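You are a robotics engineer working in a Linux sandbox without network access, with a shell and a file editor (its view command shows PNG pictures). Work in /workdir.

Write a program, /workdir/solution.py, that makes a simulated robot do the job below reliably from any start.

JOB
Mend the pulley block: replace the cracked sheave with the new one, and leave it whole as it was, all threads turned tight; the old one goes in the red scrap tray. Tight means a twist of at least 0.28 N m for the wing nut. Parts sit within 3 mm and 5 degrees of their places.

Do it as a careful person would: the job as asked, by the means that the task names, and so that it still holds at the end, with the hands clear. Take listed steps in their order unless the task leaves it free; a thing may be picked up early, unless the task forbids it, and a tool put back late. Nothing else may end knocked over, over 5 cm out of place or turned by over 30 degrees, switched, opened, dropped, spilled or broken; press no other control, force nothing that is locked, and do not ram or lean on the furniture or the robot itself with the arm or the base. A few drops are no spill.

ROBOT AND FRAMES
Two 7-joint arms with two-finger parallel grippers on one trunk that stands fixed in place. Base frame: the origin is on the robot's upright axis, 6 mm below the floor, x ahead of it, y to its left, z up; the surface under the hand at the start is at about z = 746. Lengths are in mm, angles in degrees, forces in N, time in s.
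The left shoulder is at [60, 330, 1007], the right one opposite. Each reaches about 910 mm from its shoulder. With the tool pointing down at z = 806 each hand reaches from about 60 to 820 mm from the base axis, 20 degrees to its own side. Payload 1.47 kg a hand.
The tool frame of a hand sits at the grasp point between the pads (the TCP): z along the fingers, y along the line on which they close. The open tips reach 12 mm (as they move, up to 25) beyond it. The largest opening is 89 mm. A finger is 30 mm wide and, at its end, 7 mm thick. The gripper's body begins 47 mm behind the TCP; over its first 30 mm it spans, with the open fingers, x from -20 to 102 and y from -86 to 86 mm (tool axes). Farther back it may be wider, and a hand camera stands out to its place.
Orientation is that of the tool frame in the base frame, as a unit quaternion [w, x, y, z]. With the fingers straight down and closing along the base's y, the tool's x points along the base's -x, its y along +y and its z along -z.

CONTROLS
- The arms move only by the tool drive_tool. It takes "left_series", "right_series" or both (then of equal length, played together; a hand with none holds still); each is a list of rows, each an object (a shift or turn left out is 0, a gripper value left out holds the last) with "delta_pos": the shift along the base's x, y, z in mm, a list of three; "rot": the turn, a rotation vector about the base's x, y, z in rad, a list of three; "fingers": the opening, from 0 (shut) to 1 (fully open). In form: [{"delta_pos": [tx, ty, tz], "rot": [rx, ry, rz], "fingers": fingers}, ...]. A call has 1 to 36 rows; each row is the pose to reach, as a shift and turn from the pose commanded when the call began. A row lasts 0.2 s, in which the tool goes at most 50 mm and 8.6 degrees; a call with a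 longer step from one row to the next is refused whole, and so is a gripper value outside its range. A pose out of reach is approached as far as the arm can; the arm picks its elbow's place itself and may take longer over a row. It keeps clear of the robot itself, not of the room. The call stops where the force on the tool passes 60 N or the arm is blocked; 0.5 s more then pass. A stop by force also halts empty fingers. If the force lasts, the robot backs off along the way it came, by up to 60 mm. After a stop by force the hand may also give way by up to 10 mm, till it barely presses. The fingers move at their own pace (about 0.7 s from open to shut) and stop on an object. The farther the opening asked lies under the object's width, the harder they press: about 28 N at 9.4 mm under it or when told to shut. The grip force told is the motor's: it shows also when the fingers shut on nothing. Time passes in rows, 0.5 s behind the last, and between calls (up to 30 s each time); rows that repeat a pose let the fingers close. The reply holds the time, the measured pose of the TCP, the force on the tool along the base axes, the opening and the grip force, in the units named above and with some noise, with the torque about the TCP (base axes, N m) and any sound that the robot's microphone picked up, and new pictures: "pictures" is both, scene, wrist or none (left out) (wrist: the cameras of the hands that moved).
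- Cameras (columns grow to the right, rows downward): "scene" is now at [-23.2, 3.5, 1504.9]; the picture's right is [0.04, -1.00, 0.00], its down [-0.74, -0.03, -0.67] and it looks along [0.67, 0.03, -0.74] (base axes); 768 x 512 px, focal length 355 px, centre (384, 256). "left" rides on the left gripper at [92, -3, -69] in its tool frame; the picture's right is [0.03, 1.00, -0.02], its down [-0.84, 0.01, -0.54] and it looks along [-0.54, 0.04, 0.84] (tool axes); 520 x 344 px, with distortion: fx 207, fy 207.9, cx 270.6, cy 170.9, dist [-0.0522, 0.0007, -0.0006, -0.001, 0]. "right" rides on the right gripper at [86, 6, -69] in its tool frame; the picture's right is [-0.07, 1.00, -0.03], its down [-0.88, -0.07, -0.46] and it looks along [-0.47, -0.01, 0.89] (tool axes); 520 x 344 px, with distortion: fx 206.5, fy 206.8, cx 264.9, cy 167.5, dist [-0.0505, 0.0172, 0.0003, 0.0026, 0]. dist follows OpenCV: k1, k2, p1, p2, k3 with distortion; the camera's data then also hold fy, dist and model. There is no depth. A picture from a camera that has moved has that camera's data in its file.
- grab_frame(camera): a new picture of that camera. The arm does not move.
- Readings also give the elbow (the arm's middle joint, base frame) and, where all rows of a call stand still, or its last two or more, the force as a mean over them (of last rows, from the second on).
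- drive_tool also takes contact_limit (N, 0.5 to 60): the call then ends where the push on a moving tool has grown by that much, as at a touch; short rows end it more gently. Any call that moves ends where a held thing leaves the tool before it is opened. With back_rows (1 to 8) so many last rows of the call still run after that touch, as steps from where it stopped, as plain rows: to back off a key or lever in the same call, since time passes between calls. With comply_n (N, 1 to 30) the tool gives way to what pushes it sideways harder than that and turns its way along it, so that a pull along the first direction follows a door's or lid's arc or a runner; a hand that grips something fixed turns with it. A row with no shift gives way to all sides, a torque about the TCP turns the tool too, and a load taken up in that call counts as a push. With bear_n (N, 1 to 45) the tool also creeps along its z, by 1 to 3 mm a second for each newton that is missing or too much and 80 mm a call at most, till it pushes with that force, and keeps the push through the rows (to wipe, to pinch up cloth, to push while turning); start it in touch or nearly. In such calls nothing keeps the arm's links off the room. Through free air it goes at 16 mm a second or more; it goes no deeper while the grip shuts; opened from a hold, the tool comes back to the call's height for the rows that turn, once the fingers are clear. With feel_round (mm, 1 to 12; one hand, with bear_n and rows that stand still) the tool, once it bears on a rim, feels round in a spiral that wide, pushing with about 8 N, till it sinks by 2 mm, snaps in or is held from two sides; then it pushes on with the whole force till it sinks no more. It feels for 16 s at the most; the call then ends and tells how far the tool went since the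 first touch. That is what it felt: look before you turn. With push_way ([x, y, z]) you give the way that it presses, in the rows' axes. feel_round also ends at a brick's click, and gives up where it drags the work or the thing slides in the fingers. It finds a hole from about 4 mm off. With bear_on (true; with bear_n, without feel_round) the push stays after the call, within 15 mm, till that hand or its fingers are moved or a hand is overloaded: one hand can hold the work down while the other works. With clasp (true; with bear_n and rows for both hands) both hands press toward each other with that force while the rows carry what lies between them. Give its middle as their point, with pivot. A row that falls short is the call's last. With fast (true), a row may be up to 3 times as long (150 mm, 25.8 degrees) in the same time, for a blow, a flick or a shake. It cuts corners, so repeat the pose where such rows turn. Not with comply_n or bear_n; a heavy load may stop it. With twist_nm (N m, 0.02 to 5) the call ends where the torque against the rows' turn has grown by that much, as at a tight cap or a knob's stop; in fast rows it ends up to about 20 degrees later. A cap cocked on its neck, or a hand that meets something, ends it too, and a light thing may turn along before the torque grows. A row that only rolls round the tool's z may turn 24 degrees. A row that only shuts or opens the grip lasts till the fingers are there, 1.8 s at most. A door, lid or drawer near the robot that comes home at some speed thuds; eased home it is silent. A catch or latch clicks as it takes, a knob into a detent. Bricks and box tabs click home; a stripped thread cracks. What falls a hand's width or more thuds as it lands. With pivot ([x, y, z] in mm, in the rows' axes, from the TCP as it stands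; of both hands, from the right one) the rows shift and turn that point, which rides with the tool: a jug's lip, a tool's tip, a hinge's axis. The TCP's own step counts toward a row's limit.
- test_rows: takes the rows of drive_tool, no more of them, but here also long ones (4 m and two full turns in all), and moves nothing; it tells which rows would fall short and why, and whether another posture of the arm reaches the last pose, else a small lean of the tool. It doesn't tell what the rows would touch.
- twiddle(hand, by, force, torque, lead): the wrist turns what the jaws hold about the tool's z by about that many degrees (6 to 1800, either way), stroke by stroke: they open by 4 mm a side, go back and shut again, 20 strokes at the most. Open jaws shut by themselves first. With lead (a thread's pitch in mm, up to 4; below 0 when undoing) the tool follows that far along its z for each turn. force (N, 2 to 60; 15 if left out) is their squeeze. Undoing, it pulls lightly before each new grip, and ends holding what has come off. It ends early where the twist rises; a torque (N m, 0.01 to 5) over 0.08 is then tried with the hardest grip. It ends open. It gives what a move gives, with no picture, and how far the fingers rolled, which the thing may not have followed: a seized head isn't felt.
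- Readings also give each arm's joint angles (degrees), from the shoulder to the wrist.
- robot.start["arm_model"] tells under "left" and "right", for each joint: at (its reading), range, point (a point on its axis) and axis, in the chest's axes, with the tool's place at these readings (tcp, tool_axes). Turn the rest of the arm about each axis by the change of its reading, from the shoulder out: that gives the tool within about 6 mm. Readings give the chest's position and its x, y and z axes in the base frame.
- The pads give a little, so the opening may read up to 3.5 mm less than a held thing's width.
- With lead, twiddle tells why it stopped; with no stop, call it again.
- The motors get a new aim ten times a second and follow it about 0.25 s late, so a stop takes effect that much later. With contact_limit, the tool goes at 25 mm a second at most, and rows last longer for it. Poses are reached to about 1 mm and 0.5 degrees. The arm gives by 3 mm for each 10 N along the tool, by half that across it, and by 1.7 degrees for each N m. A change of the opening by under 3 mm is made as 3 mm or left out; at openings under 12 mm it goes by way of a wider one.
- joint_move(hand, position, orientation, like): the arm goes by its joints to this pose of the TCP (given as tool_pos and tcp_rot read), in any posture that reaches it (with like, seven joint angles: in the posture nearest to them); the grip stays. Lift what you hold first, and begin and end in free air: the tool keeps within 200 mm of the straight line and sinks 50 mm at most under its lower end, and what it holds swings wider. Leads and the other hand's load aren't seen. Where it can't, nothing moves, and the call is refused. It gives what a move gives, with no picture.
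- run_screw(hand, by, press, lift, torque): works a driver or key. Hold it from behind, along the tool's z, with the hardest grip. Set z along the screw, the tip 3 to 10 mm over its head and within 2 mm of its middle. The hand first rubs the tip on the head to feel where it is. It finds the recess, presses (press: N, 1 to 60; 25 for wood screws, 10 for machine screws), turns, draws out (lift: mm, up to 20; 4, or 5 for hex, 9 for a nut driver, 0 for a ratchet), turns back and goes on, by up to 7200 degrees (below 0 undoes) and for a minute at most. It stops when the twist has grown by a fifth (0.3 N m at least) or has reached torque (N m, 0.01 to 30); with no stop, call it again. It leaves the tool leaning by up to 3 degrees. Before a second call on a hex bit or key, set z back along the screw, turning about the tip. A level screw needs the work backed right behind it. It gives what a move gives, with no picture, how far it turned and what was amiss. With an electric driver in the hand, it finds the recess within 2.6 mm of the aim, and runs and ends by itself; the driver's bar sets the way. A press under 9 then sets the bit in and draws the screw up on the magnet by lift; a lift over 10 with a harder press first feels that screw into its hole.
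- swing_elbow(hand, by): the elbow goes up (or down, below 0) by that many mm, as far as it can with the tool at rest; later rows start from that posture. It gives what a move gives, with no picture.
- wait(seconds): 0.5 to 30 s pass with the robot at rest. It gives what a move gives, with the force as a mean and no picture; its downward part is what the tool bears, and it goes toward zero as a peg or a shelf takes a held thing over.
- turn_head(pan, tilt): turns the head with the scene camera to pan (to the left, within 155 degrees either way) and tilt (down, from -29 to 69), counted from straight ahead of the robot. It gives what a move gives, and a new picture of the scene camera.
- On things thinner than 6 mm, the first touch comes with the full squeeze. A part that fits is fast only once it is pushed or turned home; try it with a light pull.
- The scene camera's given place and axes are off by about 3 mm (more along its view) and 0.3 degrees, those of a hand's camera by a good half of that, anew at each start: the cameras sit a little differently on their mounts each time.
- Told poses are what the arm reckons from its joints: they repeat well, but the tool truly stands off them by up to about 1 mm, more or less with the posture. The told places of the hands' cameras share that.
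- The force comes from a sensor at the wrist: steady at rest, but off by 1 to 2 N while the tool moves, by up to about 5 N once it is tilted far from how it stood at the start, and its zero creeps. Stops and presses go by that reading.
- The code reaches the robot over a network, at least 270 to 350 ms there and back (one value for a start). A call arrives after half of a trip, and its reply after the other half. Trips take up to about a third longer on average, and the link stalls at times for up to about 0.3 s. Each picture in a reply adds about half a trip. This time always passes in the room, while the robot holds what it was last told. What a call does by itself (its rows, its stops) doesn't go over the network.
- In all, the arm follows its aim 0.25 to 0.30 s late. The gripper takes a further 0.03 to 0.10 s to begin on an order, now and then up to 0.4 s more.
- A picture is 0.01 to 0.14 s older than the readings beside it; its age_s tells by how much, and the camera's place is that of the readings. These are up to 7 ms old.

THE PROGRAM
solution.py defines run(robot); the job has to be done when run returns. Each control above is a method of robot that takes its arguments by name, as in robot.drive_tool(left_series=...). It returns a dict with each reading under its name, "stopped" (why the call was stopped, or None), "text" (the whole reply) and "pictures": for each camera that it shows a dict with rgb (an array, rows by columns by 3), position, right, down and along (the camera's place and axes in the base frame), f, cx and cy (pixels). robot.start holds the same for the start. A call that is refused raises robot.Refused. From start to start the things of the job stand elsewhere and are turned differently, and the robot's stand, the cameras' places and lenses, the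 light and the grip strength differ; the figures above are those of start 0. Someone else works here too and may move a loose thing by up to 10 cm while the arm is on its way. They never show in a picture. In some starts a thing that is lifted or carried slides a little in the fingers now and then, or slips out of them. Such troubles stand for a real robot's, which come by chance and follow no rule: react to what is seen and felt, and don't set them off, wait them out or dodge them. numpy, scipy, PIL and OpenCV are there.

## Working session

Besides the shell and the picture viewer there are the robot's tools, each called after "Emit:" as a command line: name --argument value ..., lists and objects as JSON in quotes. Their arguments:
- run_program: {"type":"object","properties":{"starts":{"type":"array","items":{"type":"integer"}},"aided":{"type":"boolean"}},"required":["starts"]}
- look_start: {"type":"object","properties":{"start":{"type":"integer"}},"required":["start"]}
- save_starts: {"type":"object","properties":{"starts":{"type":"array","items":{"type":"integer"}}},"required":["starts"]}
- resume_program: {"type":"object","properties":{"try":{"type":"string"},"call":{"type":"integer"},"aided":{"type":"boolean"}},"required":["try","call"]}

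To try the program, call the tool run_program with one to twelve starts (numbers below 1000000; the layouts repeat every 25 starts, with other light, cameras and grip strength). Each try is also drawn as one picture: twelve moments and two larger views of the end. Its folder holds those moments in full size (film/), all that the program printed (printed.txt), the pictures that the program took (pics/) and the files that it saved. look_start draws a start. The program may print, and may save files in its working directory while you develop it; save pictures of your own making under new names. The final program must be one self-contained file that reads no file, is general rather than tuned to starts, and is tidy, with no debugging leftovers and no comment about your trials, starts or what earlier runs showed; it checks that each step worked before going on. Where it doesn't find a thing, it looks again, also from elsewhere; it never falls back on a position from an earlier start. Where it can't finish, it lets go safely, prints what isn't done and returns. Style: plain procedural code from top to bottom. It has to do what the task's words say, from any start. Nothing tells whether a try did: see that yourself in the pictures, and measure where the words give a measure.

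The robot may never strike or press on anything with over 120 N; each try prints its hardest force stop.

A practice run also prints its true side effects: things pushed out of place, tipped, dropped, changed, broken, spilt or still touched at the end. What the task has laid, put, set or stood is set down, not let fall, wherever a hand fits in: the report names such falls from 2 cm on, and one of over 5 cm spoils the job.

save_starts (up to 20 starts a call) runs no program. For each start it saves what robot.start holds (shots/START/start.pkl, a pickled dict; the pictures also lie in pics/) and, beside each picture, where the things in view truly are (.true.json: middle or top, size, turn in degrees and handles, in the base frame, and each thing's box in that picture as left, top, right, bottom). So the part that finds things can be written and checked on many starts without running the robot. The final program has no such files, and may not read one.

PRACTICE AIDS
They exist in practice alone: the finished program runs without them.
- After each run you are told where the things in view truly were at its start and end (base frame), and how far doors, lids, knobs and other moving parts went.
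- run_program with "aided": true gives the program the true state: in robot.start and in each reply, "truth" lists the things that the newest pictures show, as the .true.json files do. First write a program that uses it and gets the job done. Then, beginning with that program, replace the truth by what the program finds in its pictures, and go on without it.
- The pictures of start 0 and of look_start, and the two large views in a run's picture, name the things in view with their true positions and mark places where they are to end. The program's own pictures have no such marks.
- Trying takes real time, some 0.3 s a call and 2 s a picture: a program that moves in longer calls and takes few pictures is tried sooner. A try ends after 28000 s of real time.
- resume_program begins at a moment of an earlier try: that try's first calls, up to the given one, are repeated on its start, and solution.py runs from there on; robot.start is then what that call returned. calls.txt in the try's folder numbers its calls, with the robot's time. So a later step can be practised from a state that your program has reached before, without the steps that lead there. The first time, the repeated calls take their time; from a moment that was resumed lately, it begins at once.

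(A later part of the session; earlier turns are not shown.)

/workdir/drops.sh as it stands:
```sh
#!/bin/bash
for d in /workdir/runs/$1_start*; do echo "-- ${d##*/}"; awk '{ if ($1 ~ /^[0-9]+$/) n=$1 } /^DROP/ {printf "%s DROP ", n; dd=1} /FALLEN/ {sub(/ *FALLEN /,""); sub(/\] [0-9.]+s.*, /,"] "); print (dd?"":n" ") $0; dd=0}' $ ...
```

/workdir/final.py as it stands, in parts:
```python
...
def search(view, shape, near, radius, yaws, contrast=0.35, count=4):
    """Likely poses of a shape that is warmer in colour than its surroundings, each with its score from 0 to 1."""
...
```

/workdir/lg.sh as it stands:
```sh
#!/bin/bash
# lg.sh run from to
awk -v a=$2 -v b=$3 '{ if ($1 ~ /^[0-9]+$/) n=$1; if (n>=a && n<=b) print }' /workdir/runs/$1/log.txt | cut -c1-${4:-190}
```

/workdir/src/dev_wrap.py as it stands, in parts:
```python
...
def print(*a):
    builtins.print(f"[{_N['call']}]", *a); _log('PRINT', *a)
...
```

Emit:
run_program --starts '[114,115,117,118,119,120,123,104]'

```text
start 114: the program ran to its end; ended at 972 s after 350 calls; force stops 0; side effects: none; picture: runs/014_start114/film.png
truly, at the start (base frame, mm): new sheave middle [598.0, -283.0, 756.0], turned -143.0 degrees; middle cheek middle [666.0, -11.0, 806.0], turned -88.0 degrees; sheave middle [666.0, -11.0, 810.0], turned -88.0 degrees; top cheek middle [666.0, -11.0, 827.0], turned -88.0 degrees; wing nut middle [664.0, 46.0, 846.0], turned -88.0 degrees; wing nut middle [668.0, -68.0, 846.0], turned -88.0 degrees; cracked sheave middle [666.0, -11.0, 782.0], turned -88.0 degrees; red scrap tray inside top [779.0, 293.0, 752.0], turned -82.0 degrees
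truly, at the end (base frame, mm): new sheave middle [666.0, -11.0, 782.0], turned -142.0 degrees; middle cheek middle [667.0, -11.0, 806.0], turned -89.0 degrees; sheave middle [666.0, -11.0, 810.0], turned -87.0 degrees; top cheek middle [666.0, -11.0, 827.0], turned -89.0 degrees; wing nut middle [665.0, 46.0, 846.0], turned -171.0 degrees; wing nut middle [667.0, -68.0, 846.0], turned 109.0 degrees; cracked sheave middle [766.0, 290.0, 760.0], turned 7.0 degrees; red scrap tray inside top [779.0, 293.0, 752.0], turned -82.0 degrees; red scrap tray middle [779.0, 293.0, 763.0], turned -82.0 degrees
[349] The block is mended, its nuts are tight at 0.55 and 0.41 N m, and the cracked sheave is in the scrap tray.

start 115: the program ran to its end; ended at 918 s after 338 calls; force stops 0; side effects: none; picture: runs/014_start115/film.png
truly, at the start (base frame, mm): new sheave middle [564.0, -277.0, 752.0], turned 19.0 degrees; middle cheek middle [677.0, -63.0, 802.0], turned -90.0 degrees; sheave middle [677.0, -63.0, 806.0], turned -90.0 degrees; top cheek middle [677.0, -63.0, 823.0], turned -90.0 degrees; wing nut middle [678.0, -6.0, 842.0], turned -90.0 degrees; wing nut middle [677.0, -120.0, 842.0], turned -90.0 degrees; cracked sheave middle [677.0, -63.0, 778.0], turned -90.0 degrees; red scrap tray inside top [716.0, 183.0, 748.0], turned -76.0 degrees; hook cheek middle [678.0, -25.0, 799.0], turned -90.0 degrees
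truly, at the end (base frame, mm): new sheave middle [678.0, -63.0, 778.0], turned 18.0 degrees; middle cheek middle [677.0, -63.0, 802.0], turned -91.0 degrees; sheave middle [678.0, -63.0, 806.0], turned -71.0 degrees; top cheek middle [678.0, -64.0, 823.0], turned -91.0 degrees; wing nut middle [678.0, -6.0, 842.0], turned 107.0 degrees; wing nut middle [677.0, -120.0, 842.0], turned 103.0 degrees; cracked sheave middle [722.0, 186.0, 756.0], turned 15.0 degrees; red scrap tray inside top [716.0, 183.0, 748.0], turned -76.0 degrees
[337] The block is mended, its nuts are tight at 0.46 and 0.41 N m, and the cracked sheave is in the scrap tray.

start 117: the program ran to its end; ended at 1028 s after 371 calls; force stops 0; side effects: none; picture: runs/014_start117/film.png
truly, at the start (base frame, mm): new sheave middle [680.0, -244.0, 757.0], turned 17.0 degrees; middle cheek middle [678.0, -56.0, 807.0], turned -89.0 degrees; sheave middle [678.0, -56.0, 811.0], turned -89.0 degrees; top cheek middle [678.0, -56.0, 828.0], turned -89.0 degrees; wing nut middle [677.0, 1.0, 847.0], turned -89.0 degrees; wing nut middle [680.0, -113.0, 847.0], turned -89.0 degrees; cracked sheave middle [678.0, -56.0, 783.0], turned -89.0 degrees; red scrap tray inside top [700.0, 239.0, 753.0], turned -63.0 degrees; red scrap tray middle [700.0, 239.0, 764.0], turned -63.0 degrees; hook cheek middle [677.0, -17.0, 804.0], turned -89.0 degrees
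truly, at the end (base frame, mm): new sheave middle [679.0, -55.0, 783.0], turned 48.0 degrees; middle cheek middle [678.0, -55.0, 807.0], turned -89.0 degrees; sheave middle [678.0, -55.0, 811.0], turned -88.0 degrees; top cheek middle [679.0, -54.0, 828.0], turned 91.0 degrees; wing nut middle [678.0, 2.0, 847.0], turned -165.0 degrees; wing nut middle [679.0, -112.0, 847.0], turned 105.0 degrees; cracked sheave middle [747.0, 260.0, 761.0], turned -148.0 degrees; red scrap tray inside top [748.0, 260.0, 753.0], turned -64.0 degrees; red scrap tray middle [748.0, 260.0, 764.0], turned -64.0 degrees
[231] top cheek to the block: it slipped out of the fingers
[370] The block is mended, its nuts are tight at 0.43 and 0.40 N m, and the cracked sheave is in the scrap tray.

start 118: the program ran to its end; ended at 931 s after 337 calls; force stops 0; side effects: none; picture: runs/014_start118/film.png
truly, at the start (base frame, mm): new sheave middle [544.0, -174.0, 745.0], turned -89.0 degrees; middle cheek middle [721.0, -166.0, 795.0], turned -83.0 degrees; sheave middle [721.0, -166.0, 799.0], turned -83.0 degrees; top cheek middle [721.0, -166.0, 816.0], turned -83.0 degrees; wing nut middle [715.0, -109.0, 835.0], turned -83.0 degrees; wing nut middle [728.0, -222.0, 835.0], turned -83.0 degrees; cracked sheave middle [721.0, -166.0, 771.0], turned -83.0 degrees; red scrap tray inside top [619.0, 140.0, 741.0], turned -91.0 degrees; hook cheek middle [717.0, -128.0, 792.0], turned -83.0 degrees; red scrap tray middle [619.0, 140.0, 752.0], turned -91.0 degrees
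truly, at the end (base frame, mm): new sheave middle [721.0, -166.0, 771.0], turned -84.0 degrees; middle cheek middle [721.0, -166.0, 795.0], turned -84.0 degrees; sheave middle [721.0, -166.0, 799.0], turned -77.0 degrees; top cheek middle [721.0, -166.0, 816.0], turned -84.0 degrees; wing nut middle [715.0, -109.0, 835.0], turned 99.0 degrees; wing nut middle [727.0, -223.0, 835.0], turned 96.0 degrees; cracked sheave middle [620.0, 141.0, 749.0], turned 6.0 degrees; red scrap tray inside top [619.0, 140.0, 741.0], turned -91.0 degrees
[336] The block is mended, its nuts are tight at 0.50 and 0.40 N m, and the cracked sheave is in the scrap tray.

start 119: the program ran to its end; ended at 1075 s after 392 calls; force stops 0; side effects: none; picture: runs/014_start119/film.png
truly, at the start (base frame, mm): new sheave middle [664.0, -341.0, 744.0], turned 146.0 degrees; middle cheek middle [649.0, -1.0, 794.0], turned -90.0 degrees; sheave middle [649.0, -1.0, 798.0], turned -90.0 degrees; top cheek middle [649.0, -1.0, 815.0], turned -90.0 degrees; wing nut middle [648.0, 56.0, 834.0], turned -90.0 degrees; wing nut middle [649.0, -58.0, 834.0], turned -90.0 degrees; cracked sheave middle [649.0, -1.0, 770.0], turned -90.0 degrees; red scrap tray inside top [688.0, 341.0, 740.0], turned -88.0 degrees; red scrap tray middle [688.0, 341.0, 751.0], turned -88.0 degrees; hook cheek middle [649.0, 37.0, 791.0], turned -90.0 degrees
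truly, at the end (base frame, mm): new sheave middle [649.0, 0.0, 770.0], turned 146.0 degrees; middle cheek middle [649.0, 0.0, 794.0], turned -90.0 degrees; sheave middle [649.0, 0.0, 798.0], turned -91.0 degrees; top cheek middle [649.0, 0.0, 815.0], turned -90.0 degrees; wing nut middle [649.0, 57.0, 834.0], turned -166.0 degrees; wing nut middle [648.0, -57.0, 834.0], turned -76.0 degrees; cracked sheave middle [686.0, 342.0, 748.0], turned 0.0 degrees; red scrap tray inside top [688.0, 341.0, 740.0], turned -88.0 degrees; red scrap tray middle [688.0, 341.0, 751.0], turned -88.0 degrees
[142] middle cheek to the table: it slipped out of the fingers
[213] middle cheek to the block: it slipped out of the fingers
[228] middle cheek to the block: it slipped out of the fingers
[391] The block is mended, its nuts are tight at 0.48 and 0.58 N m, and the cracked sheave is in the scrap tray.

start 120: the program ran to its end; ended at 907 s after 337 calls; force stops 0; side effects: none; picture: runs/014_start120/film.png
truly, at the start (base frame, mm): new sheave middle [727.0, -275.0, 744.0], turned -175.0 degrees; middle cheek middle [649.0, -93.0, 794.0], turned -88.0 degrees; sheave middle [649.0, -93.0, 798.0], turned -88.0 degrees; top cheek middle [649.0, -93.0, 815.0], turned -88.0 degrees; wing nut middle [648.0, -36.0, 834.0], turned -88.0 degrees; wing nut middle [651.0, -150.0, 834.0], turned -88.0 degrees; cracked sheave middle [649.0, -93.0, 770.0], turned -88.0 degrees; red scrap tray inside top [669.0, 203.0, 740.0], turned -107.0 degrees; hook cheek middle [648.0, -54.0, 791.0], turned -88.0 degrees
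truly, at the end (base frame, mm): new sheave middle [649.0, -93.0, 770.0], turned -175.0 degrees; middle cheek middle [649.0, -93.0, 794.0], turned -89.0 degrees; sheave middle [649.0, -93.0, 798.0], turned -87.0 degrees; top cheek middle [649.0, -93.0, 815.0], turned -89.0 degrees; wing nut middle [648.0, -36.0, 834.0], turned 108.0 degrees; wing nut middle [650.0, -150.0, 834.0], turned 103.0 degrees; cracked sheave middle [670.0, 200.0, 748.0], turned -53.0 degrees; red scrap tray inside top [669.0, 203.0, 740.0], turned -107.0 degrees; red scrap tray middle [669.0, 203.0, 751.0], turned -107.0 degrees
[336] The block is mended, its nuts are tight at 0.53 and 0.39 N m, and the cracked sheave is in the scrap tray.

start 123: the program ran to its end; ended at 886 s after 333 calls; force stops 0; side effects: none; picture: runs/014_start123/film.png
truly, at the start (base frame, mm): new sheave middle [489.0, -239.0, 757.0], turned 0.0 degrees; middle cheek middle [705.0, -139.0, 807.0], turned -100.0 degrees; sheave middle [705.0, -139.0, 811.0], turned -100.0 degrees; top cheek middle [705.0, -139.0, 828.0], turned -100.0 degrees; wing nut middle [715.0, -83.0, 847.0], turned -100.0 degrees; wing nut middle [696.0, -196.0, 847.0], turned -100.0 degrees; cracked sheave middle [705.0, -139.0, 783.0], turned -100.0 degrees; red scrap tray inside top [730.0, 165.0, 753.0], turned -143.0 degrees; hook cheek middle [712.0, -102.0, 804.0], turned -100.0 degrees
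truly, at the end (base frame, mm): new sheave middle [706.0, -140.0, 783.0], turned -10.0 degrees; middle cheek middle [705.0, -140.0, 807.0], turned -100.0 degrees; sheave middle [705.0, -141.0, 811.0], turned -110.0 degrees; top cheek middle [705.0, -140.0, 828.0], turned -100.0 degrees; wing nut middle [715.0, -84.0, 847.0], turned 106.0 degrees; wing nut middle [695.0, -196.0, 847.0], turned -84.0 degrees; cracked sheave middle [731.0, 165.0, 761.0], turned -66.0 degrees; red scrap tray inside top [730.0, 165.0, 753.0], turned -143.0 degrees
[332] The block is mended, its nuts are tight at 0.40 and 0.45 N m, and the cracked sheave is in the scrap tray.

start 104: the program ran to its end; ended at 1071 s after 386 calls; force stops 0; side effects: none; picture: runs/014_start104/film.png
truly, at the start (base frame, mm): new sheave middle [546.0, -435.0, 751.0], turned -75.0 degrees; middle cheek middle [634.0, -52.0, 801.0], turned -90.0 degrees; sheave middle [634.0, -52.0, 805.0], turned -90.0 degrees; top cheek middle [634.0, -52.0, 822.0], turned -90.0 degrees; wing nut middle [634.0, 5.0, 841.0], turned -90.0 degrees; wing nut middle [634.0, -109.0, 841.0], turned -90.0 degrees; cracked sheave middle [634.0, -52.0, 777.0], turned -90.0 degrees; red scrap tray inside top [736.0, 248.0, 747.0], turned -134.0 degrees; hook cheek middle [634.0, -14.0, 798.0], turned -90.0 degrees; red scrap tray middle [736.0, 248.0, 758.0], turned -134.0 degrees
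truly, at the end (base frame, mm): new sheave middle [634.0, -52.0, 777.0], turned -76.0 degrees; middle cheek middle [634.0, -52.0, 801.0], turned -91.0 degrees; sheave middle [634.0, -52.0, 805.0], turned -91.0 degrees; top cheek middle [634.0, -52.0, 822.0], turned -91.0 degrees; wing nut middle [635.0, 4.0, 841.0], turned -167.0 degrees; wing nut middle [633.0, -110.0, 841.0], turned 106.0 degrees; cracked sheave middle [746.0, 250.0, 755.0], turned -39.0 degrees; red scrap tray inside top [736.0, 248.0, 747.0], turned -134.0 degrees; red scrap tray middle [736.0, 248.0, 758.0], turned -134.0 degrees
[249] top cheek to the block: it slipped out of the fingers
[385] The block is mended, its nuts are tight at 0.46 and 0.43 N m, and the cracked sheave is in the scrap tray.
```

View /workdir/runs/014_start117/film.png

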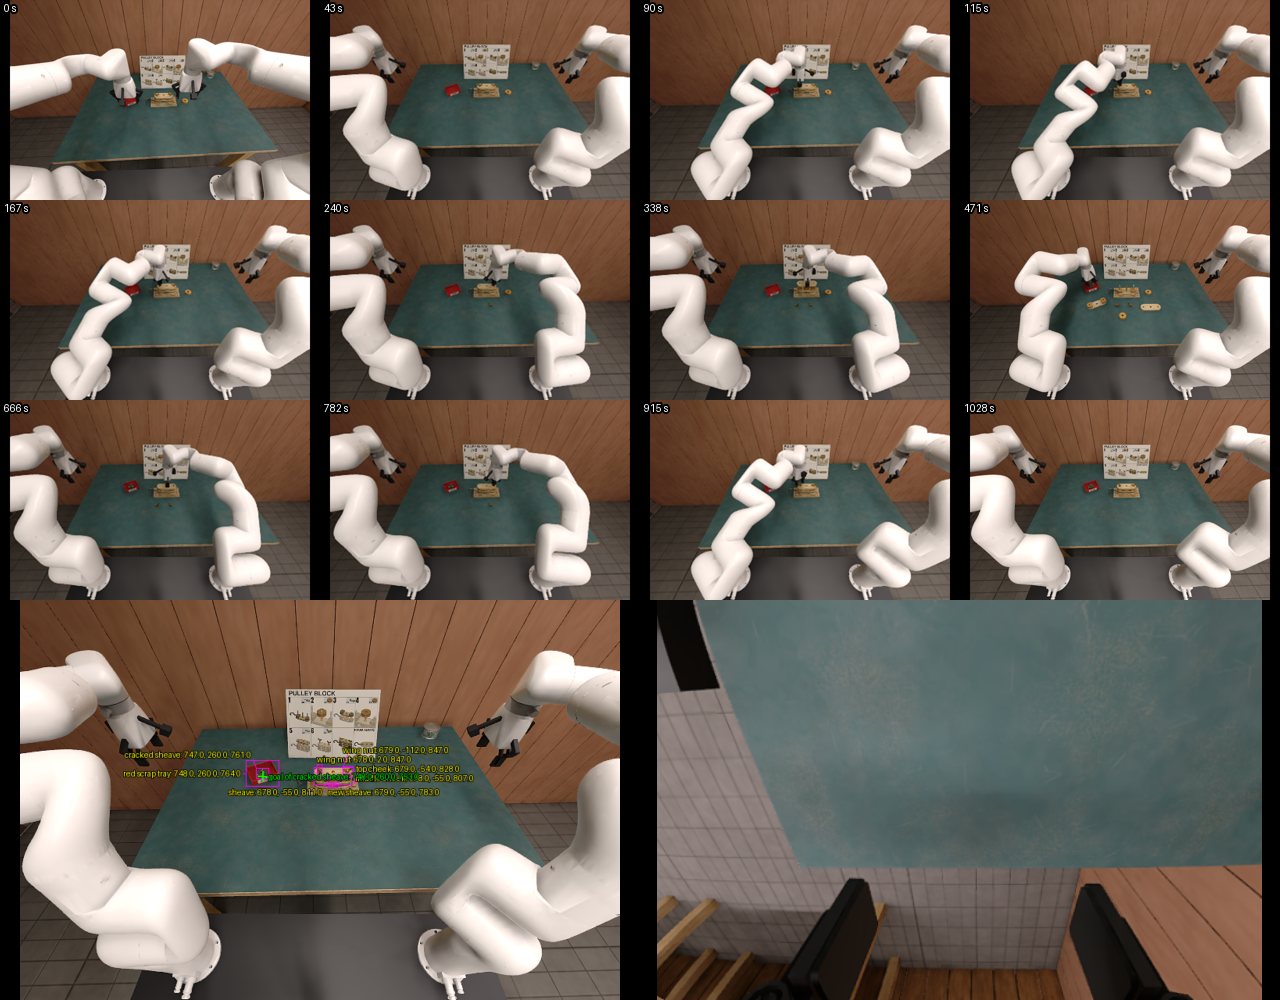

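```bash
cd /workdir && grep -H "slipped" runs/01[0-24]_*/printed.txt | cut -c1-140; ./drops.sh 014; ./lg.sh 014_start117 222 262 200
```

```text
runs/011_start0/printed.txt:[160] lower sheave to the tray: it slipped out of the fingers
runs/012_start13/printed.txt:[185] middle cheek to the block: it slipped out of the fingers
runs/014_start104/printed.txt:[249] top cheek to the block: it slipped out of the fingers
runs/014_start117/printed.txt:[231] top cheek to the block: it slipped out of the fingers
runs/014_start119/printed.txt:[142] middle cheek to the table: it slipped out of the fingers
runs/014_start119/printed.txt:[213] middle cheek to the block: it slipped out of the fingers
runs/014_start119/printed.txt:[228] middle cheek to the block: it slipped out of the fingers
-- 014_start104
201 middle cheek table 0 [567 201 743 90 -0 -0] 11s None
257 top cheek table 0 [461 -219 743 89 0 -0] 6s None
-- 014_start114
-- 014_start115
-- 014_start117
239 top cheek table 0 [532 -237 748 273 0 -0] 5s None
-- 014_start118
-- 014_start119
150 middle cheek block 0 [650 -1 780 -89 0 -0] 10s None
221 middle cheek table 0 [548 -190 736 269 0 -0] 11s None
236 middle cheek table 0 [548 -189 736 269 0 -0] 10s None
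-- 014_start120
-- 014_start123
222 r move<set_gap<slide_on n1 [676.8 -55.6 830.2 -87.9 -0.7 0.2] g64.5/0 F[-0.3 -0.2 0.4] Tz0.01
223 r move<slide_on n3 [678.0 -54.9 877.7 -88.4 0.1 0.1] g64.5/0 F[-0.3 -0.1 0.3] Tz0.01
224 r travel<locate n2 [677.4 -56.2 878.1 -88.4 -0.1 0.1] g88.4/0 F[-0.1 0.1 0.5] Tz0.01 J[16 48 13]
225 PIC right look<locate
   SEAT upper sheave -1.1 0.7 -0.0 0.0 0.0 0.0 0.66
   SPOT upper sheave True block 0 [677.0 -54.8 802.7 -88.4 0.0 0.0] 0.2s None
== BRING top cheek block
226 r travel<locate n14 [519.7 -239.7 823.4 -88.1 0.1 -0.1] g88.4/0 F[-0.1 -0.2 0.3] Tz0.01 J[-2 12 14]
227 PIC right look<locate
   SPOT top cheek True table 0 [520.4 -239.5 748.7 91.9 0.0 0.0] 0.5s None
228 r travel<pick_up n2 [521.0 -239.5 823.1 -88.1 0.1 -0.1] g79.6/0 F[-0.3 0.0 0.2] Tz0.01 J[-2 13 14]
229 r move<pick_up n10 [520.3 -239.6 772.4 -88.1 0.0 0.0] g79.6/0 F[-0.2 -0.1 0.3] Tz0.02
230 r move<set_gap<pick_up n1 [520.3 -239.5 772.8 -88.1 0.1 -0.1] g58.0/27 F[-0.3 0.0 0.3] Tz0.01
231 r weigh<lift<pick_up n4 [523.8 -239.3 787.3 -88.1 0.0 -1.0] g0.0/3 F[-0.3 -0.2 0.6] Tz0.01 stopped in row 4 (right hand): the held thing left the tool
PRINT top cheek to the block: it slipped out of the fingers
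232 r move<set_gap<free_hands n1 [523.9 -238.7 786.8 -88.1 0.1 -0.9] g52.7/0 F[-0.3 -0.2 0.4] Tz0.01
233 r move<free_hands n9 [523.4 -239.0 907.2 -88.1 0.0 -0.6] g52.7/0 F[-0.2 -0.1 0.2] Tz0.01
234 r travel<look_round<hunt n8 [523.7 -239.5 912.1 -37.0 -0.1 0.1] g88.8/0 F[-0.2 -0.2 0.1] Tz0.01 J[-5 4 16]
235 PIC right look<look_round<hunt<locate
236 r travel<look_round<hunt n15 [523.7 -239.4 912.0 -147.1 0.3 0.2] g88.8/0 F[-0.3 -0.1 0.4] Tz0.02 J[-0 4 12]
237 PIC right look<look_round<hunt<locate
238 r travel<look_round<hunt n15 [523.7 -238.6 911.8 -256.8 0.2 -0.3] g88.8/0 F[-0.1 -0.2 0.2] Tz0.01 J[4 4 8]
239 PIC right look<look_round<hunt<locate
   SEAT top cheek -0.5 -0.8 3.2 0.0 0.0 0.0 0.2
   FALLEN top cheek True table 0 [532.7 -237.9 748.9 273.8 0.0 -0.7] 5.9s None
240 r travel<locate n6 [531.9 -237.9 821.7 -266.2 0.1 -0.4] g88.8/0 F[-0.3 -0.2 0.3] Tz0.01 J[5 14 6]
241 PIC right look<locate
   SPOT top cheek True table 0 [532.7 -237.9 748.7 93.8 0.0 0.0] 0.5s None
242 r travel<pick_up n2 [531.9 -237.9 821.8 -266.1 0.1 -0.4] g80.0/0 F[-0.2 -0.2 0.3] Tz0.02 J[5 14 6]
243 r move<pick_up n10 [532.9 -237.3 771.0 -266.1 0.1 -0.4] g79.6/0 F[0.0 -0.2 0.3] Tz0.01
244 r move<set_gap<pick_up n1 [532.4 -237.2 771.5 -266.1 0.0 -0.5] g58.0/27 F[-0.1 -0.3 0.4] Tz0.01
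245 r weigh<lift<pick_up n4 [532.2 -237.4 778.9 -266.1 0.0 -0.5] g58.0/27 F[-0.2 -0.1 -0.5] Tz-0.01
246 r weigh<lift<pick_up n7 [532.7 -237.6 806.6 -266.1 0.0 -0.5] g58.0/28 F[-0.1 -0.2 -0.6] Tz0.00
247 r travel<slide_on n25 [677.9 -55.2 876.3 -88.5 0.0 0.0] g58.0/27 F[-0.3 -0.2 -0.3] Tz0.01 J[6 52 34]
248 r move<lower<slide_on n13 [678.7 -54.8 843.7 -88.5 0.1 0.1] g58.0/28 F[0.0 -0.1 0.8] Tz0.02 stopped in row 13 (right hand): TOUCH
249 r move<set_gap<slide_on n1 [677.4 -55.0 843.6 -88.5 0.1 0.1] g72.5/0 F[0.0 -0.3 0.6] Tz0.02
250 r move<slide_on n2 [676.9 -56.1 877.3 -88.1 0.1 0.4] g72.5/0 F[-0.2 0.0 -0.1] Tz0.01
251 r travel<locate n2 [678.0 -55.1 879.3 -88.1 0.1 0.2] g88.8/0 F[0.0 -0.1 0.3] Tz0.01 J[5 53 35]
252 PIC right look<locate
   SEAT top cheek 0.2 1.1 -0.1 0.0 0.0 0.0 0.65
   SPOT top cheek True block 0 [678.2 -54.3 820.6 -88.4 0.0 0.0] 0.1s None
== BRING tail-end nut block
253 r travel<locate n10 [540.1 18.7 838.1 -48.3 -0.4 -0.1] g88.8/0 F[0.0 -0.1 0.5] Tz0.01 J[0 41 45]
254 PIC right look<locate
   SPOT tail-end nut True table 0 [541.0 19.6 748.7 131.3 0.0 0.0] 0.5s None
255 r travel<pick_up n2 [540.3 18.7 838.0 -48.4 -0.4 0.0] g26.0/0 F[0.0 -0.1 0.4] Tz0.01 J[0 41 45]
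256 r move<pick_up n10 [539.7 19.0 787.9 -48.3 -0.4 -0.1] g26.0/0 F[-0.4 -0.2 0.7] Tz0.01
257 r move<set_gap<pick_up n1 [539.8 19.1 787.9 -48.3 -0.4 -0.1] g4.0/26 F[-0.1 -0.1 0.4] Tz0.00
258 r weigh<lift<pick_up n4 [539.8 19.1 795.6 -48.4 -0.3 -0.0] g4.0/26 F[0.0 -0.1 0.0] Tz0.00
259 r weigh<lift<pick_up n7 [540.1 19.2 822.9 -48.3 -0.4 -0.1] g4.0/26 F[0.0 -0.1 0.0] Tz0.00
260 r travel<start_nut n12 [678.6 -112.6 895.5 -48.4 -0.4 -0.1] g4.0/26 F[0.0 -0.2 0.0] Tz0.00 J[-6 48 42]
261 r weigh<start_nut n4 [678.6 -112.6 895.3 -48.3 -0.3 -0.0] g4.0/26 F[-0.1 -0.1 0.0] Tz0.01
262 r move<start_nut n1 [678.6 -112.8 892.1 -48.4 -0.4 -0.1] g4.0/26 F[-0.2 0.0 0.3] Tz0.01
```

```bash
cd /workdir && ls runs | tail -10 && ./lg.sh 014_start104 188 206 200; echo; ./lg.sh 014_start119 136 156 200; cat dev.py
```

```text
013_start7
013_start9
014_start104
014_start114
014_start115
014_start117
014_start118
014_start119
014_start120
014_start123
188 r travel<slide_on n21 [632.7 -52.7 873.4 -89.6 -0.0 0.2] g52.0/28 F[0.1 0.5 -0.1] Tz-0.02 J[18 38 11]
189 r move<lower<slide_on n28 [633.5 -52.6 793.9 -89.6 -0.0 0.2] g52.0/28 F[0.2 0.0 0.3] Tz0.00 stopped in row 28 (right hand): TOUCH
190 r move<set_gap<slide_on n1 [633.5 -52.6 793.9 -89.6 -0.0 0.2] g66.0/0 F[0.2 0.3 0.1] Tz-0.01
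191 r move<slide_on n4 [632.6 -52.6 873.4 -90.0 0.2 0.0] g66.0/0 F[0.1 0.3 0.0] Tz-0.02
192 r travel<locate n2 [632.8 -52.6 873.6 -90.0 0.2 0.0] g88.8/0 F[0.1 0.2 0.4] Tz-0.02 J[18 38 11]
193 PIC right look<locate
   SEAT new sheave -0.2 0.4 0.3 0.0 0.0 0.0 0.65
   SPOT new sheave True block 0 [633.4 -51.8 769.9 -90.1 0.0 0.0] 0.4s None
== BRING middle cheek block
194 r travel<locate n17 [479.2 199.9 817.0 -90.0 0.2 0.0] g88.8/0 F[0.1 0.1 0.3] Tz-0.02 J[43 51 14]
195 PIC right look<locate
   SPOT middle cheek False table 0 [479.6 199.7 743.6 90.3 0.0 0.0] 1.2s None
196 r travel<look_round<hunt n14 [479.9 199.2 908.4 3.6 0.2 0.2] g88.8/0 F[0.0 0.1 0.0] Tz0.00 J[35 50 31]
197 PIC right look<look_round<hunt<locate
198 r travel<look_round<hunt n15 [479.0 199.4 908.4 -106.4 0.1 0.1] g88.8/0 F[0.1 0.0 0.2] Tz0.00 J[44 47 13]
199 PIC right look<look_round<hunt<locate
200 r travel<look_round<hunt n15 [479.0 199.8 908.4 -216.4 -0.1 0.1] g88.8/0 F[0.1 0.4 0.3] Tz-0.01 J[54 47 -5]
201 PIC right look<look_round<hunt<locate
   SEAT middle cheek -0.4 0.6 2.9 0.0 0.0 0.0 0.15
   FALLEN middle cheek True table 0 [567.2 201.1 743.4 90.6 -0.1 -0.0] 11.4s None
202 r travel<go_home<locate n36 [565.0 -501.5 969.4 -96.6 0.1 -0.2] g88.8/0 F[0.1 0.2 0.1] Tz-0.01 J[-3 12 -17]
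203 r travel<go_home<locate n3 [569.1 -540.4 1020.2 -90.2 -0.0 -0.3] g88.8/0 F[0.1 0.0 0.2] Tz-0.01 J[-3 15 -22]
204 l travel<locate n21 [566.4 200.9 816.4 90.6 0.2 0.3] g88.4/0 F[-0.1 -0.4 -0.1] Tz0.00 J[8 22 6]
205 PIC left look<locate
   SPOT middle cheek True table 0 [566.7 201.1 743.3 90.7 0.0 0.0] 1.2s None
206 l travel<pick_up n2 [566.4 201.1 816.8 90.6 0.2 0.2] g79.6/0 F[-0.3 -0.4 0.1] Tz0.00 J[8 22 6]

136 r travel<locate n15 [648.5 -1.0 865.5 -89.5 0.0 0.0] g88.3/0 F[-0.9 -0.8 -1.0] Tz-0.02 J[46 51 -30]
137 PIC right look<locate
   SEAT middle cheek -0.0 -0.5 0.2 0.0 0.0 0.0 0.63
   SPOT middle cheek True block 0 [649.1 -2.1 780.7 -89.8 0.0 0.0] 0.5s None
138 r travel<pick_up n2 [649.4 -2.1 864.5 -89.5 0.0 0.0] g75.6/0 F[-1.1 -0.3 -0.7] Tz-0.02 J[46 51 -30]
139 r move<pick_up n13 [648.8 -2.2 803.9 -89.5 -0.0 0.2] g75.6/0 F[-0.9 -0.2 -0.1] Tz-0.01
140 r move<set_gap<pick_up n1 [649.0 -2.0 804.7 -89.5 0.0 0.0] g58.1/28 F[-1.0 -0.5 -0.1] Tz-0.01
141 r weigh<lift<pick_up n4 [649.1 -2.2 812.3 -89.5 0.0 0.0] g58.1/27 F[-1.0 0.2 -1.0] Tz-0.02
142 r weigh<lift<pick_up n10 [648.7 -1.6 862.9 -89.6 0.1 -0.1] g0.0/20 F[-1.0 -0.4 -0.6] Tz-0.02 stopped in row 7 (right hand): the held thing left the tool
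PRINT middle cheek to the table: it slipped out of the fingers
143 r move<set_gap<free_hands n1 [648.7 -1.6 863.1 -89.5 0.1 -0.1] g52.4/0 F[-1.0 -0.2 -0.4] Tz-0.02
144 r move<free_hands n3 [648.6 -2.5 896.0 -89.5 0.1 -0.1] g52.4/0 F[-1.0 -0.1 0.0] Tz-0.01
145 r travel<look_round<hunt n11 [648.3 -1.9 900.5 -18.6 0.1 -0.1] g88.8/0 F[-1.1 -0.2 -0.4] Tz-0.02 J[40 47 -18]
146 PIC right look<look_round<hunt<locate
147 r travel<look_round<hunt n15 [648.3 -1.8 901.1 -128.9 0.2 -0.1] g88.8/0 F[-1.0 -0.4 -0.2] Tz-0.02 J[49 51 -37]
148 PIC right look<look_round<hunt<locate
149 r travel<look_round<hunt n15 [648.6 -2.2 901.0 -238.9 0.0 -0.2] g88.8/0 F[-1.0 0.1 -0.3] Tz-0.01 J[55 56 -51]
150 PIC right look<look_round<hunt<locate
   SEAT middle cheek 0.5 -0.1 0.0 0.0 0.0 0.0 0.59
   FALLEN middle cheek True block 0 [650.0 -1.6 780.0 -89.6 0.1 -0.7] 10.9s None
151 r travel<locate n21 [650.2 -1.8 865.7 -89.8 -0.1 -0.1] g88.8/0 F[-0.8 -0.4 -0.4] Tz-0.03 J[46 51 -29]
152 PIC right look<locate
   SEAT middle cheek 0.7 -0.4 -0.4 0.0 0.0 0.0 0.63
   SPOT middle cheek True block 0 [649.8 -1.9 780.1 -89.8 0.0 0.0] 0.5s None
153 r travel<pick_up n2 [649.3 -1.8 865.2 -89.8 -0.1 -0.1] g75.9/0 F[-0.9 -0.2 -0.4] Tz-0.02 J[46 51 -29]
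154 r move<pick_up n13 [649.5 -1.6 804.6 -89.8 -0.1 -0.1] g75.9/0 F[-1.3 -0.6 -0.1] Tz-0.02
155 r move<set_gap<pick_up n1 [649.6 -1.7 804.7 -89.8 -0.2 -0.2] g58.1/28 F[-1.3 -1.0 0.3] Tz-0.03
156 r weigh<lift<pick_up n4 [649.5 -1.8 812.5 -89.8 -0.2 -0.2] g58.1/28 F[-1.1 -0.4 -1.3] Tz-0.01
import pickle, glob, os, sys
for f in sorted(glob.glob('/workdir/src/[a-z]_*.py')): exec(compile(open(f).read(), f, 'exec'))
from vis import sheet
np.set_printoptions(precision=2, suppress=True, linewidth=200)
def load(f):
    d = pickle.load(open(f, 'rb')); v = make_view(d['pic']); d['view'] = v
    if d['cam'] != 'scene':
        h = d['cam']; w, x, y, z = d['S'][h + '_tcp_rot']
        d['hand'] = pose_of(d['S'][h + '_tool_pos'], Rotation.from_quat([x, y, z, w]).as_matrix() @ FINGERS_DOWN)
        v['hiders'] = [(gripper_shape(d['S'][h + '_finger_gap'])[:4], d['hand'])]
    v['raw'] = d['pic']['rgb']
    return d
def moved(shape, off): return [body(p['corners'] + off) for p in shape]
def overlay(v, items, s=3, box=None, at=None, half=60):
    im = cv2.resize(np.ascontiguousarray(v.get('raw', v['rgb'].astype(np.uint8))[..., ::-1]), None, fx=s, fy=s, interpolation=cv2.INTER_CUBIC)
    for shape, pose, *col in items:
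        _, px, n, l = visible_edges(v, shape, pose)
        for p in px: cv2.circle(im, tuple(int(round(x * 16)) for x in (p + .5) * s - .5), 14, col[0] if col else (255, 0, 255), -1, cv2.LINE_AA, 4)
    if at is not None:
        c = (project(v, np.array(at[:3])) * s).astype(int); h = half * s
        im = cv2.copyMakeBorder(im, h, h, h, h, 0); c = np.clip(c, 0, np.array(im.shape[1::-1]) - 2 * h)
        return im[c[1]:c[1] + 2 * h, c[0]:c[0] + 2 * h].copy()
    return im if box is None else im[box[1] * s:box[3] * s, box[0] * s:box[2] * s].copy()
def tpose(t): return make_pose([*t['centre'][:2], t['foot_top_z'][0]], t['yaw'])
def label(im, s): cv2.putText(im, s, (3, 14), 0, 0.45, (255, 255, 255), 1, cv2.LINE_AA); return im
```

```bash
cd /workdir && cat > slides.py <<'EOF'
import re,glob,sys,numpy as np
for f in sorted(glob.glob(f'/workdir/runs/{sys.argv[1]}_*/log.txt')):
    last=None; out=[]
    for l in open(f):
        if 'set_gap<set_down<park' in l: last=(l.split()[0],np.array(re.search(r'\[(.*?)\]',l)[1].split(),float))
        m=re.match(r' +SPOT (.*) True table \d \[(.*?)\]',l)
        if m and last:
            p=np.array(m[2].split(),float); d=p[:2]-last[1][:2]; a=np.radians(last[1][3])
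            out.append(f"{m[1][:4]}({d@[np.cos(a),np.sin(a)]:.1f},{d@[-np.sin(a),np.cos(a)]:.1f})"); last=None
        if 'feel_round' in l: out.append('FEEL@'+l.split()[0])
        if 'PRINT' in l and 'mended' not in l: out.append('!'+l.split(':')[1][:14].strip())
    print(f.split('/')[-2][4:],*out)
EOF
python3 slides.py 012; python3 slides.py 014; grep -c "slipped" runs/013_*/printed.txt; grep -h "slipped" runs/013_*/printed.txt
```

```text
start1
start12
start13 !it slipped ou !it could not !it could not !it could not !it could not !it could not !it could not !it could not !it could not !it could not
start21
start24 FEEL@289
start3
start6 FEEL@215 !it did not go
start8 !the right arm
start104 !it slipped ou
start114
start115
start117 FEEL@220 !it slipped ou
start118
start119 !it slipped ou !it slipped ou !it slipped ou
start120
start123
runs/013_start0/printed.txt:1
runs/013_start10/printed.txt:0
runs/013_start11/printed.txt:0
runs/013_start2/printed.txt:0
runs/013_start4/printed.txt:0
runs/013_start5/printed.txt:0
runs/013_start7/printed.txt:0
runs/013_start9/printed.txt:2
[262] top cheek to the block: it slipped out of the fingers
[122] top cheek to the table: it slipped out of the fingers
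[178] middle cheek to the table: it slipped out of the fingers
```

```bash
cd /workdir && sed -i "s/'set_gap<set_down<park' in l/'set_gap<set_down' in l/" slides.py && python3 slides.py 012; python3 slides.py 014; ./lg.sh 014_start117 211 222 170; ./lg.sh 012_start6 206 218 170
```

```text
start1 hook(0.6,0.2) tail(-0.3,2.7) top (1.0,0.0) uppe(-0.4,-0.2) midd(0.0,0.1) tray(1.8,-0.6)
start12 hook(-0.9,1.1) tail(0.2,0.8) top (-1.2,0.1) uppe(-0.3,-0.7) midd(-1.3,-0.8) tray(-11.1,1.3) new (-0.3,1.5)
start13 hook(-0.8,0.3) tail(0.3,1.9) top (-0.5,0.2) uppe(0.1,-0.4) midd(0.9,0.3) tray(0.8,-0.2) new (-2.3,-0.2) !it slipped ou !it could not !it could not !it could not !it could not !it could not !it could not !it could not !it could not !it could not
start21 hook(-1.4,0.5) tail(0.1,0.3) top (-0.3,-0.1) uppe(0.4,0.4) midd(0.2,0.7) lowe(-1.2,0.0) tray(-0.8,0.4)
start24 hook(2.5,0.2) tail(1.5,0.8) top (0.8,0.0) uppe(1.0,-0.3) midd(0.8,-0.1) lowe(-0.2,0.3) tray(-0.2,0.1) FEEL@289
start3 hook(0.8,1.0) tail(-0.4,-0.0) top (0.9,-0.2) uppe(1.1,0.1) midd(0.6,0.4) lowe(1.3,-0.4) tray(-4.5,-6.7) new (2.0,2.7)
start6 hook(1.2,1.1) tail(0.5,0.2) top (0.6,0.1) uppe(0.2,1.1) midd(0.2,-0.2) lowe(0.8,1.0) tray(0.8,0.4) FEEL@215 !it did not go top (-56.8,0.0)
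start8 hook(1.3,0.5) tail(0.1,0.0) top (-0.0,-0.7) uppe(0.8,-0.0) midd(0.5,0.1) lowe(-1.4,0.9) tray(-1.3,4.7) !the right arm
start104 hook(-0.7,-0.1) tail(0.6,-0.1) top (-0.6,-0.4) uppe(0.5,-0.1) midd(0.1,-0.6) lowe(-0.6,-0.5) tray(6.1,8.0) midd(-0.6,0.8) !it slipped ou
start114 hook(0.3,-0.1) tail(0.1,0.4) top (1.0,-0.4) uppe(0.7,0.2) midd(0.3,-0.2) lowe(-0.2,0.0) tray(-12.9,-1.4)
start115 hook(1.0,0.4) tail(0.2,0.5) top (1.2,0.9) uppe(0.9,-0.1) midd(0.3,0.2) lowe(-1.2,1.7) tray(5.9,0.2)
start117 hook(0.8,0.6) tail(1.0,-0.1) top (-0.9,1.0) uppe(-0.3,0.0) midd(0.9,-0.0) lowe(0.7,0.3) tray(0.5,-0.5) FEEL@220 !it slipped ou
start118 hook(1.0,-0.1) tail(0.5,-0.3) top (0.1,-0.2) uppe(-0.7,-0.1) midd(-0.4,0.7) lowe(2.0,0.7) tray(0.0,-0.3)
start119 hook(-0.2,0.3) tail(0.4,0.1) top (0.8,1.0) uppe(0.1,-0.0) !it slipped ou midd(0.4,0.1) lowe(-1.8,0.1) tray(-1.8,1.0) !it slipped ou !it slipped ou
start120 hook(0.8,0.0) tail(-0.1,-0.1) top (-0.7,-0.1) uppe(-0.5,0.0) midd(-0.6,-0.1) lowe(2.9,-0.7) tray(1.1,0.1)
start123 hook(0.1,-0.1) tail(-0.2,0.2) top (0.1,-0.2) uppe(-1.3,-0.0) midd(-1.2,-0.0) lowe(2.8,1.4) tray(0.7,0.3)
211 r travel<locate n14 [439.6 -21.8 823.6 -90.2 0.2 -0.0] g88.8/0 F[-0.3 0.0 0.4] Tz0.01 J[22 16 18]
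212 PIC right look<locate
   SPOT upper sheave True table 0 [440.0 -20.8 748.7 0.0 0.0 0.0] 0.4s None
213 r travel<pick_up n2 [439.8 -21.9 823.5 -90.2 0.2 -0.0] g73.9/0 F[-0.3 -0.1 0.5] Tz0.01 J[22 16 18]
214 r move<pick_up n10 [439.5 -21.7 773.2 -90.2 0.2 -0.0] g73.9/0 F[-0.1 0.0 0.6] Tz0.01
215 r move<set_gap<pick_up n1 [439.6 -20.8 773.2 -90.2 0.2 0.1] g50.4/27 F[-0.2 -0.1 0.5] Tz0.02
216 r weigh<lift<pick_up n4 [439.4 -21.2 781.4 -90.2 0.2 -0.0] g50.4/28 F[-0.3 -0.2 0.2] Tz0.01
217 r weigh<lift<pick_up n7 [439.6 -21.2 808.2 -90.2 0.2 -0.0] g50.4/28 F[-0.3 -0.1 0.0] Tz0.01
218 r travel<slide_on n14 [677.8 -55.4 878.5 -88.7 0.1 0.1] g50.4/28 F[-0.1 -0.2 0.4] Tz0.02 J[17 48 13]
219 r move<lower<slide_on n19 [677.8 -55.7 830.6 -88.7 0.1 0.1] g50.4/27 F[0.6 -0.1 0.7] Tz0.01 stopped in row 19 (right hand): TOUCH
220 r feel_round<slide_on n3 [676.9 -55.7 830.4 -87.9 -0.4 0.2] g50.4/28 F[4.7 0.1 3.2] Tz0.01 the right tool went since the first touch: [-1.4, -0.1, -0.3]
221 r move<lower<slide_on n3 [676.8 -55.6 830.3 -87.9 -0.6 0.1] g50.4/28 F[0.1 -0.2 1.0] Tz0.01 stopped in row 3 (right hand): TOUCH
222 r move<set_gap<slide_on n1 [676.8 -55.6 830.2 -87.9 -0.7 0.2] g64.5/0 F[-0.3 -0.2 0.4] Tz0.01
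206 r travel<locate n14 [559.4 100.9 808.3 -98.5 -0.1 -0.1] g88.8/0 F[0.0 -0.2 -0.7] Tz-0.01 J[35 48 9]
207 PIC right look<locate
   SPOT top cheek True table 0 [560.1 100.3 734.4 -98.2 0.0 0.0] 0.3s ('top cheek', [560.0, 101.0], 734.0, -98.0, 0)
208 r travel<pick_up n2 [559.4 100.9 808.4 -98.5 -0.1 -0.1] g76.0/0 F[0.1 -0.2 -0.8] Tz0.00 J[35 48 9]
209 r move<lower<pick_up n10 [559.3 100.9 758.2 -98.5 -0.1 -0.1] g76.0/0 F[-0.1 0.0 -0.5] Tz-0.01
210 r move<set_gap<close_on n1 [559.0 100.8 758.4 -98.5 -0.2 0.0] g58.0/28 F[0.1 0.5 -0.4] Tz0.01
211 r weigh<pick_up n4 [559.0 100.7 766.3 -98.5 -0.1 -0.1] g58.0/28 F[0.0 0.0 -1.4] Tz-0.01
212 r weigh<pick_up n7 [559.1 100.7 793.2 -98.5 -0.1 -0.1] g58.0/28 F[-0.2 -0.1 -1.4] Tz-0.01
213 r travel<slide_on n14 [710.3 -89.4 863.8 -98.0 -0.2 0.0] g58.0/27 F[0.1 -0.1 -1.3] Tz-0.01 J[16 54 8]
214 r move<lower<slide_on n13 [710.7 -89.9 846.5 -98.0 -0.2 0.0] g58.0/27 F[0.0 -0.1 -1.2] Tz0.00 stopped in row 9 (right hand): TOUCH
215 r feel_round<slide_on n3 [712.3 -87.0 844.5 -98.3 0.1 -0.1] g58.0/28 F[-0.5 -0.6 -0.2] Tz0.00 the right tool went since the first touch: [1.4, 2.7, -1.6] stopped in r
216 r move<lower<slide_on n6 [712.3 -87.0 844.5 -98.3 0.1 -0.2] g58.0/28 F[-0.2 -0.5 -0.5] Tz0.03 stopped in row 4 (right hand): TOUCH
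217 r move<slide_on n4 [712.0 -86.1 868.3 -98.4 0.1 -0.1] g58.0/28 F[0.2 0.2 -1.2] Tz-0.01
PRINT top cheek to the block: it did not go down over the axle
218 r travel<park<free_hands n14 [559.8 100.4 793.1 -98.4 0.1 -0.2] g58.0/28 F[-0.1 0.1 -1.1] Tz0.00 J[34 49 10]
```

```bash
cd /workdir && ./drops.sh 013 | grep -E "^--| [12] \[|False|askew" | cut -c1-110; cat kin.py | head -40
```

```text
-- 013_start0
132 DROP upper sheave askew 0 [558 43 747 343 0 -0] 0)
195 DROP new sheave askew 0 [523 -219 754 145 9 13] 17)
291 DROP tail-end nut False lost 0 [596 41 745 138 0 0] 0)
-- 013_start10
50 DROP hook-end nut table 1 [570 -160 746 65 23 -11] 118)
163 DROP middle cheek askew 0 [608 -74 754 257 -2 -12] 12)
249 DROP middle cheek table 2 [581 -186 749 247 0 0] 180)
-- 013_start11
107 DROP top cheek askew 0 [550 124 745 129 -2 -5] 173)
138 DROP upper sheave askew 0 [508 46 752 353 1 -29] 31)
166 DROP middle cheek False lost 0 [691 153 738 278 0 0] 0)
184 middle cheek askew 0 [531 161 747 255 7 2] 8)
295 DROP tail-end nut False lost 0 [682 72 738 207 0 0] 0)
369 hook-end nut False lost 0 [560 120 738 56 0 0] 0)
-- 013_start2
50 DROP hook-end nut False lost 0 [621 -42 748 -41 0 0] 0)
152 DROP middle cheek askew 0 [584 -58 761 284 0 0] 1)
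215 DROP new sheave askew 0 [595 -128 756 352 -0 -12] 14)
251 DROP middle cheek askew 0 [601 -60 759 86 -1 -24] 25)
291 upper sheave askew 0 [535 -129 751 2 -0 1] 0)
339 DROP tail-end nut table 1 [550 -128 748 247 -8 -16] 90)
370 tail-end nut table 1 [471 9 745 -3 -2 -28] 118)
-- 013_start4
110 DROP tail-end nut table 1 [515 -91 738 327 -12 -20] 118)
145 DROP upper sheave askew 0 [544 -141 745 95 0 1] 0)
173 DROP middle cheek askew 0 [649 -175 753 176 23 -1] 24)
323 DROP top cheek askew 0 [543 12 754 266 -8 -1] 9)
362 tail-end nut table 1 [555 -112 743 205 11 5] 90)
-- 013_start5
47 DROP hook-end nut askew 0 [665 131 830 231 -0 -0] 0)
172 DROP middle cheek askew 0 [617 77 757 274 0 0] 0)
200 DROP lower sheave askew 0 [695 213 784 233 -0 1] 0)
232 DROP new sheave askew 0 [674 -223 748 134 -0 3] 0)
286 DROP upper sheave askew 0 [570 120 746 178 -1 1] 180)
349 DROP tail-end nut table 1 [599 96 745 25 -17 -7] 90)
-- 013_start7
50 DROP hook-end nut askew 0 [652 -68 832 316 0 -0] 0)
107 DROP tail-end nut askew 0 [670 -161 835 308 -14 -12] 19)
151 DROP upper sheave askew 0 [602 -103 755 14 -0 -12] 15)
179 DROP middle cheek askew 2 [540 -57 753 291 -5 15] 165)
199 middle cheek table 2 [564 -5 747 298 0 -1] 180)
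208 DROP lower sheave askew 1 [659 -114 772 339 6 -2] 90)
253 DROP new sheave askew 0 [571 -125 750 314 0 3] 7s None
274 new sheave askew 0 [596 -121 749 345 -1 1] 7s None
303 DROP middle cheek askew 2 [620 -204 749 297 2 -4] 175)
-- 013_start9
58 DROP hook-end nut table 1 [570 41 739 208 -17 -8] 90)
121 DROP top cheek askew 0 [594 36 746 263 -0 -11] 12)
151 DROP upper sheave askew 0 [571 -86 741 270 0 1] 0)
212 DROP lower sheave False lost 0 [664 141 739 -60 0 0] 180)
245 DROP new sheave askew 0 [700 -210 740 131 -1 2] 6s None
309 DROP upper sheave askew 0 [578 61 741 277 1 2] 6s None
import pickle, json, numpy as np
from scipy.spatial.transform import Rotation as Rot
def fk(m, q):
    R=np.eye(3); t=np.zeros(3); pts=[]; axs=[]
    for a,p,q0,qq in zip(m['axis'],m['point'],m['at'],q):
        a=np.array(a);p=np.array(p)
        pts.append(R@p+t); axs.append(R@a)
        Ri=Rot.from_rotvec(a/np.linalg.norm(a)*np.radians(qq-q0)).as_matrix()
        t=R@(p-Ri@p)+t; R=R@Ri
    return R@np.array(m['tcp'])+t, R@np.array(m['tool_axes']).T, np.array(pts), np.array(axs)
def truth(s):
    th={}
    for c in ['scene','left','right']:
        for t in json.load(open(f'shots/{s}/pics/000_{c}.true.json'))['things']:
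            th[(t['name'],tuple(t.get('centre',t.get('top'))))]=t
    return list(th.values())
if __name__=='__main__':
    st=pickle.load(open('shots/0/start.pkl','rb'))
    np.set_printoptions(precision=2,suppress=True)
    for h in ['left','right']:
        m=st['arm_model'][h]
        print(*fk(m,[0]*7),sep='\n')
    def slack(p,z):
        out=[]
        for sy in (330,-330):
            d=np.hypot(p[0]-60,p[1]-sy)-76
            out.append(648.8-np.hypot(d,z+247-1007))
        return np.round(out)
    for s in range(25):
        T=truth(s)
        print(s,[ (t['name'][:3], slack(t.get('centre',t.get('top')), t.get('centre',t.get('top'))[2]+{'wing nut':42,'top cheek':50,'new sheave':18,'red scrap tray inside':26}[t['name']]).tolist()) for t in sorted(T,key=lambda t:t['name']) if t['name'] in('wing nut','top cheek','new sheave','red scrap tray inside')])
```

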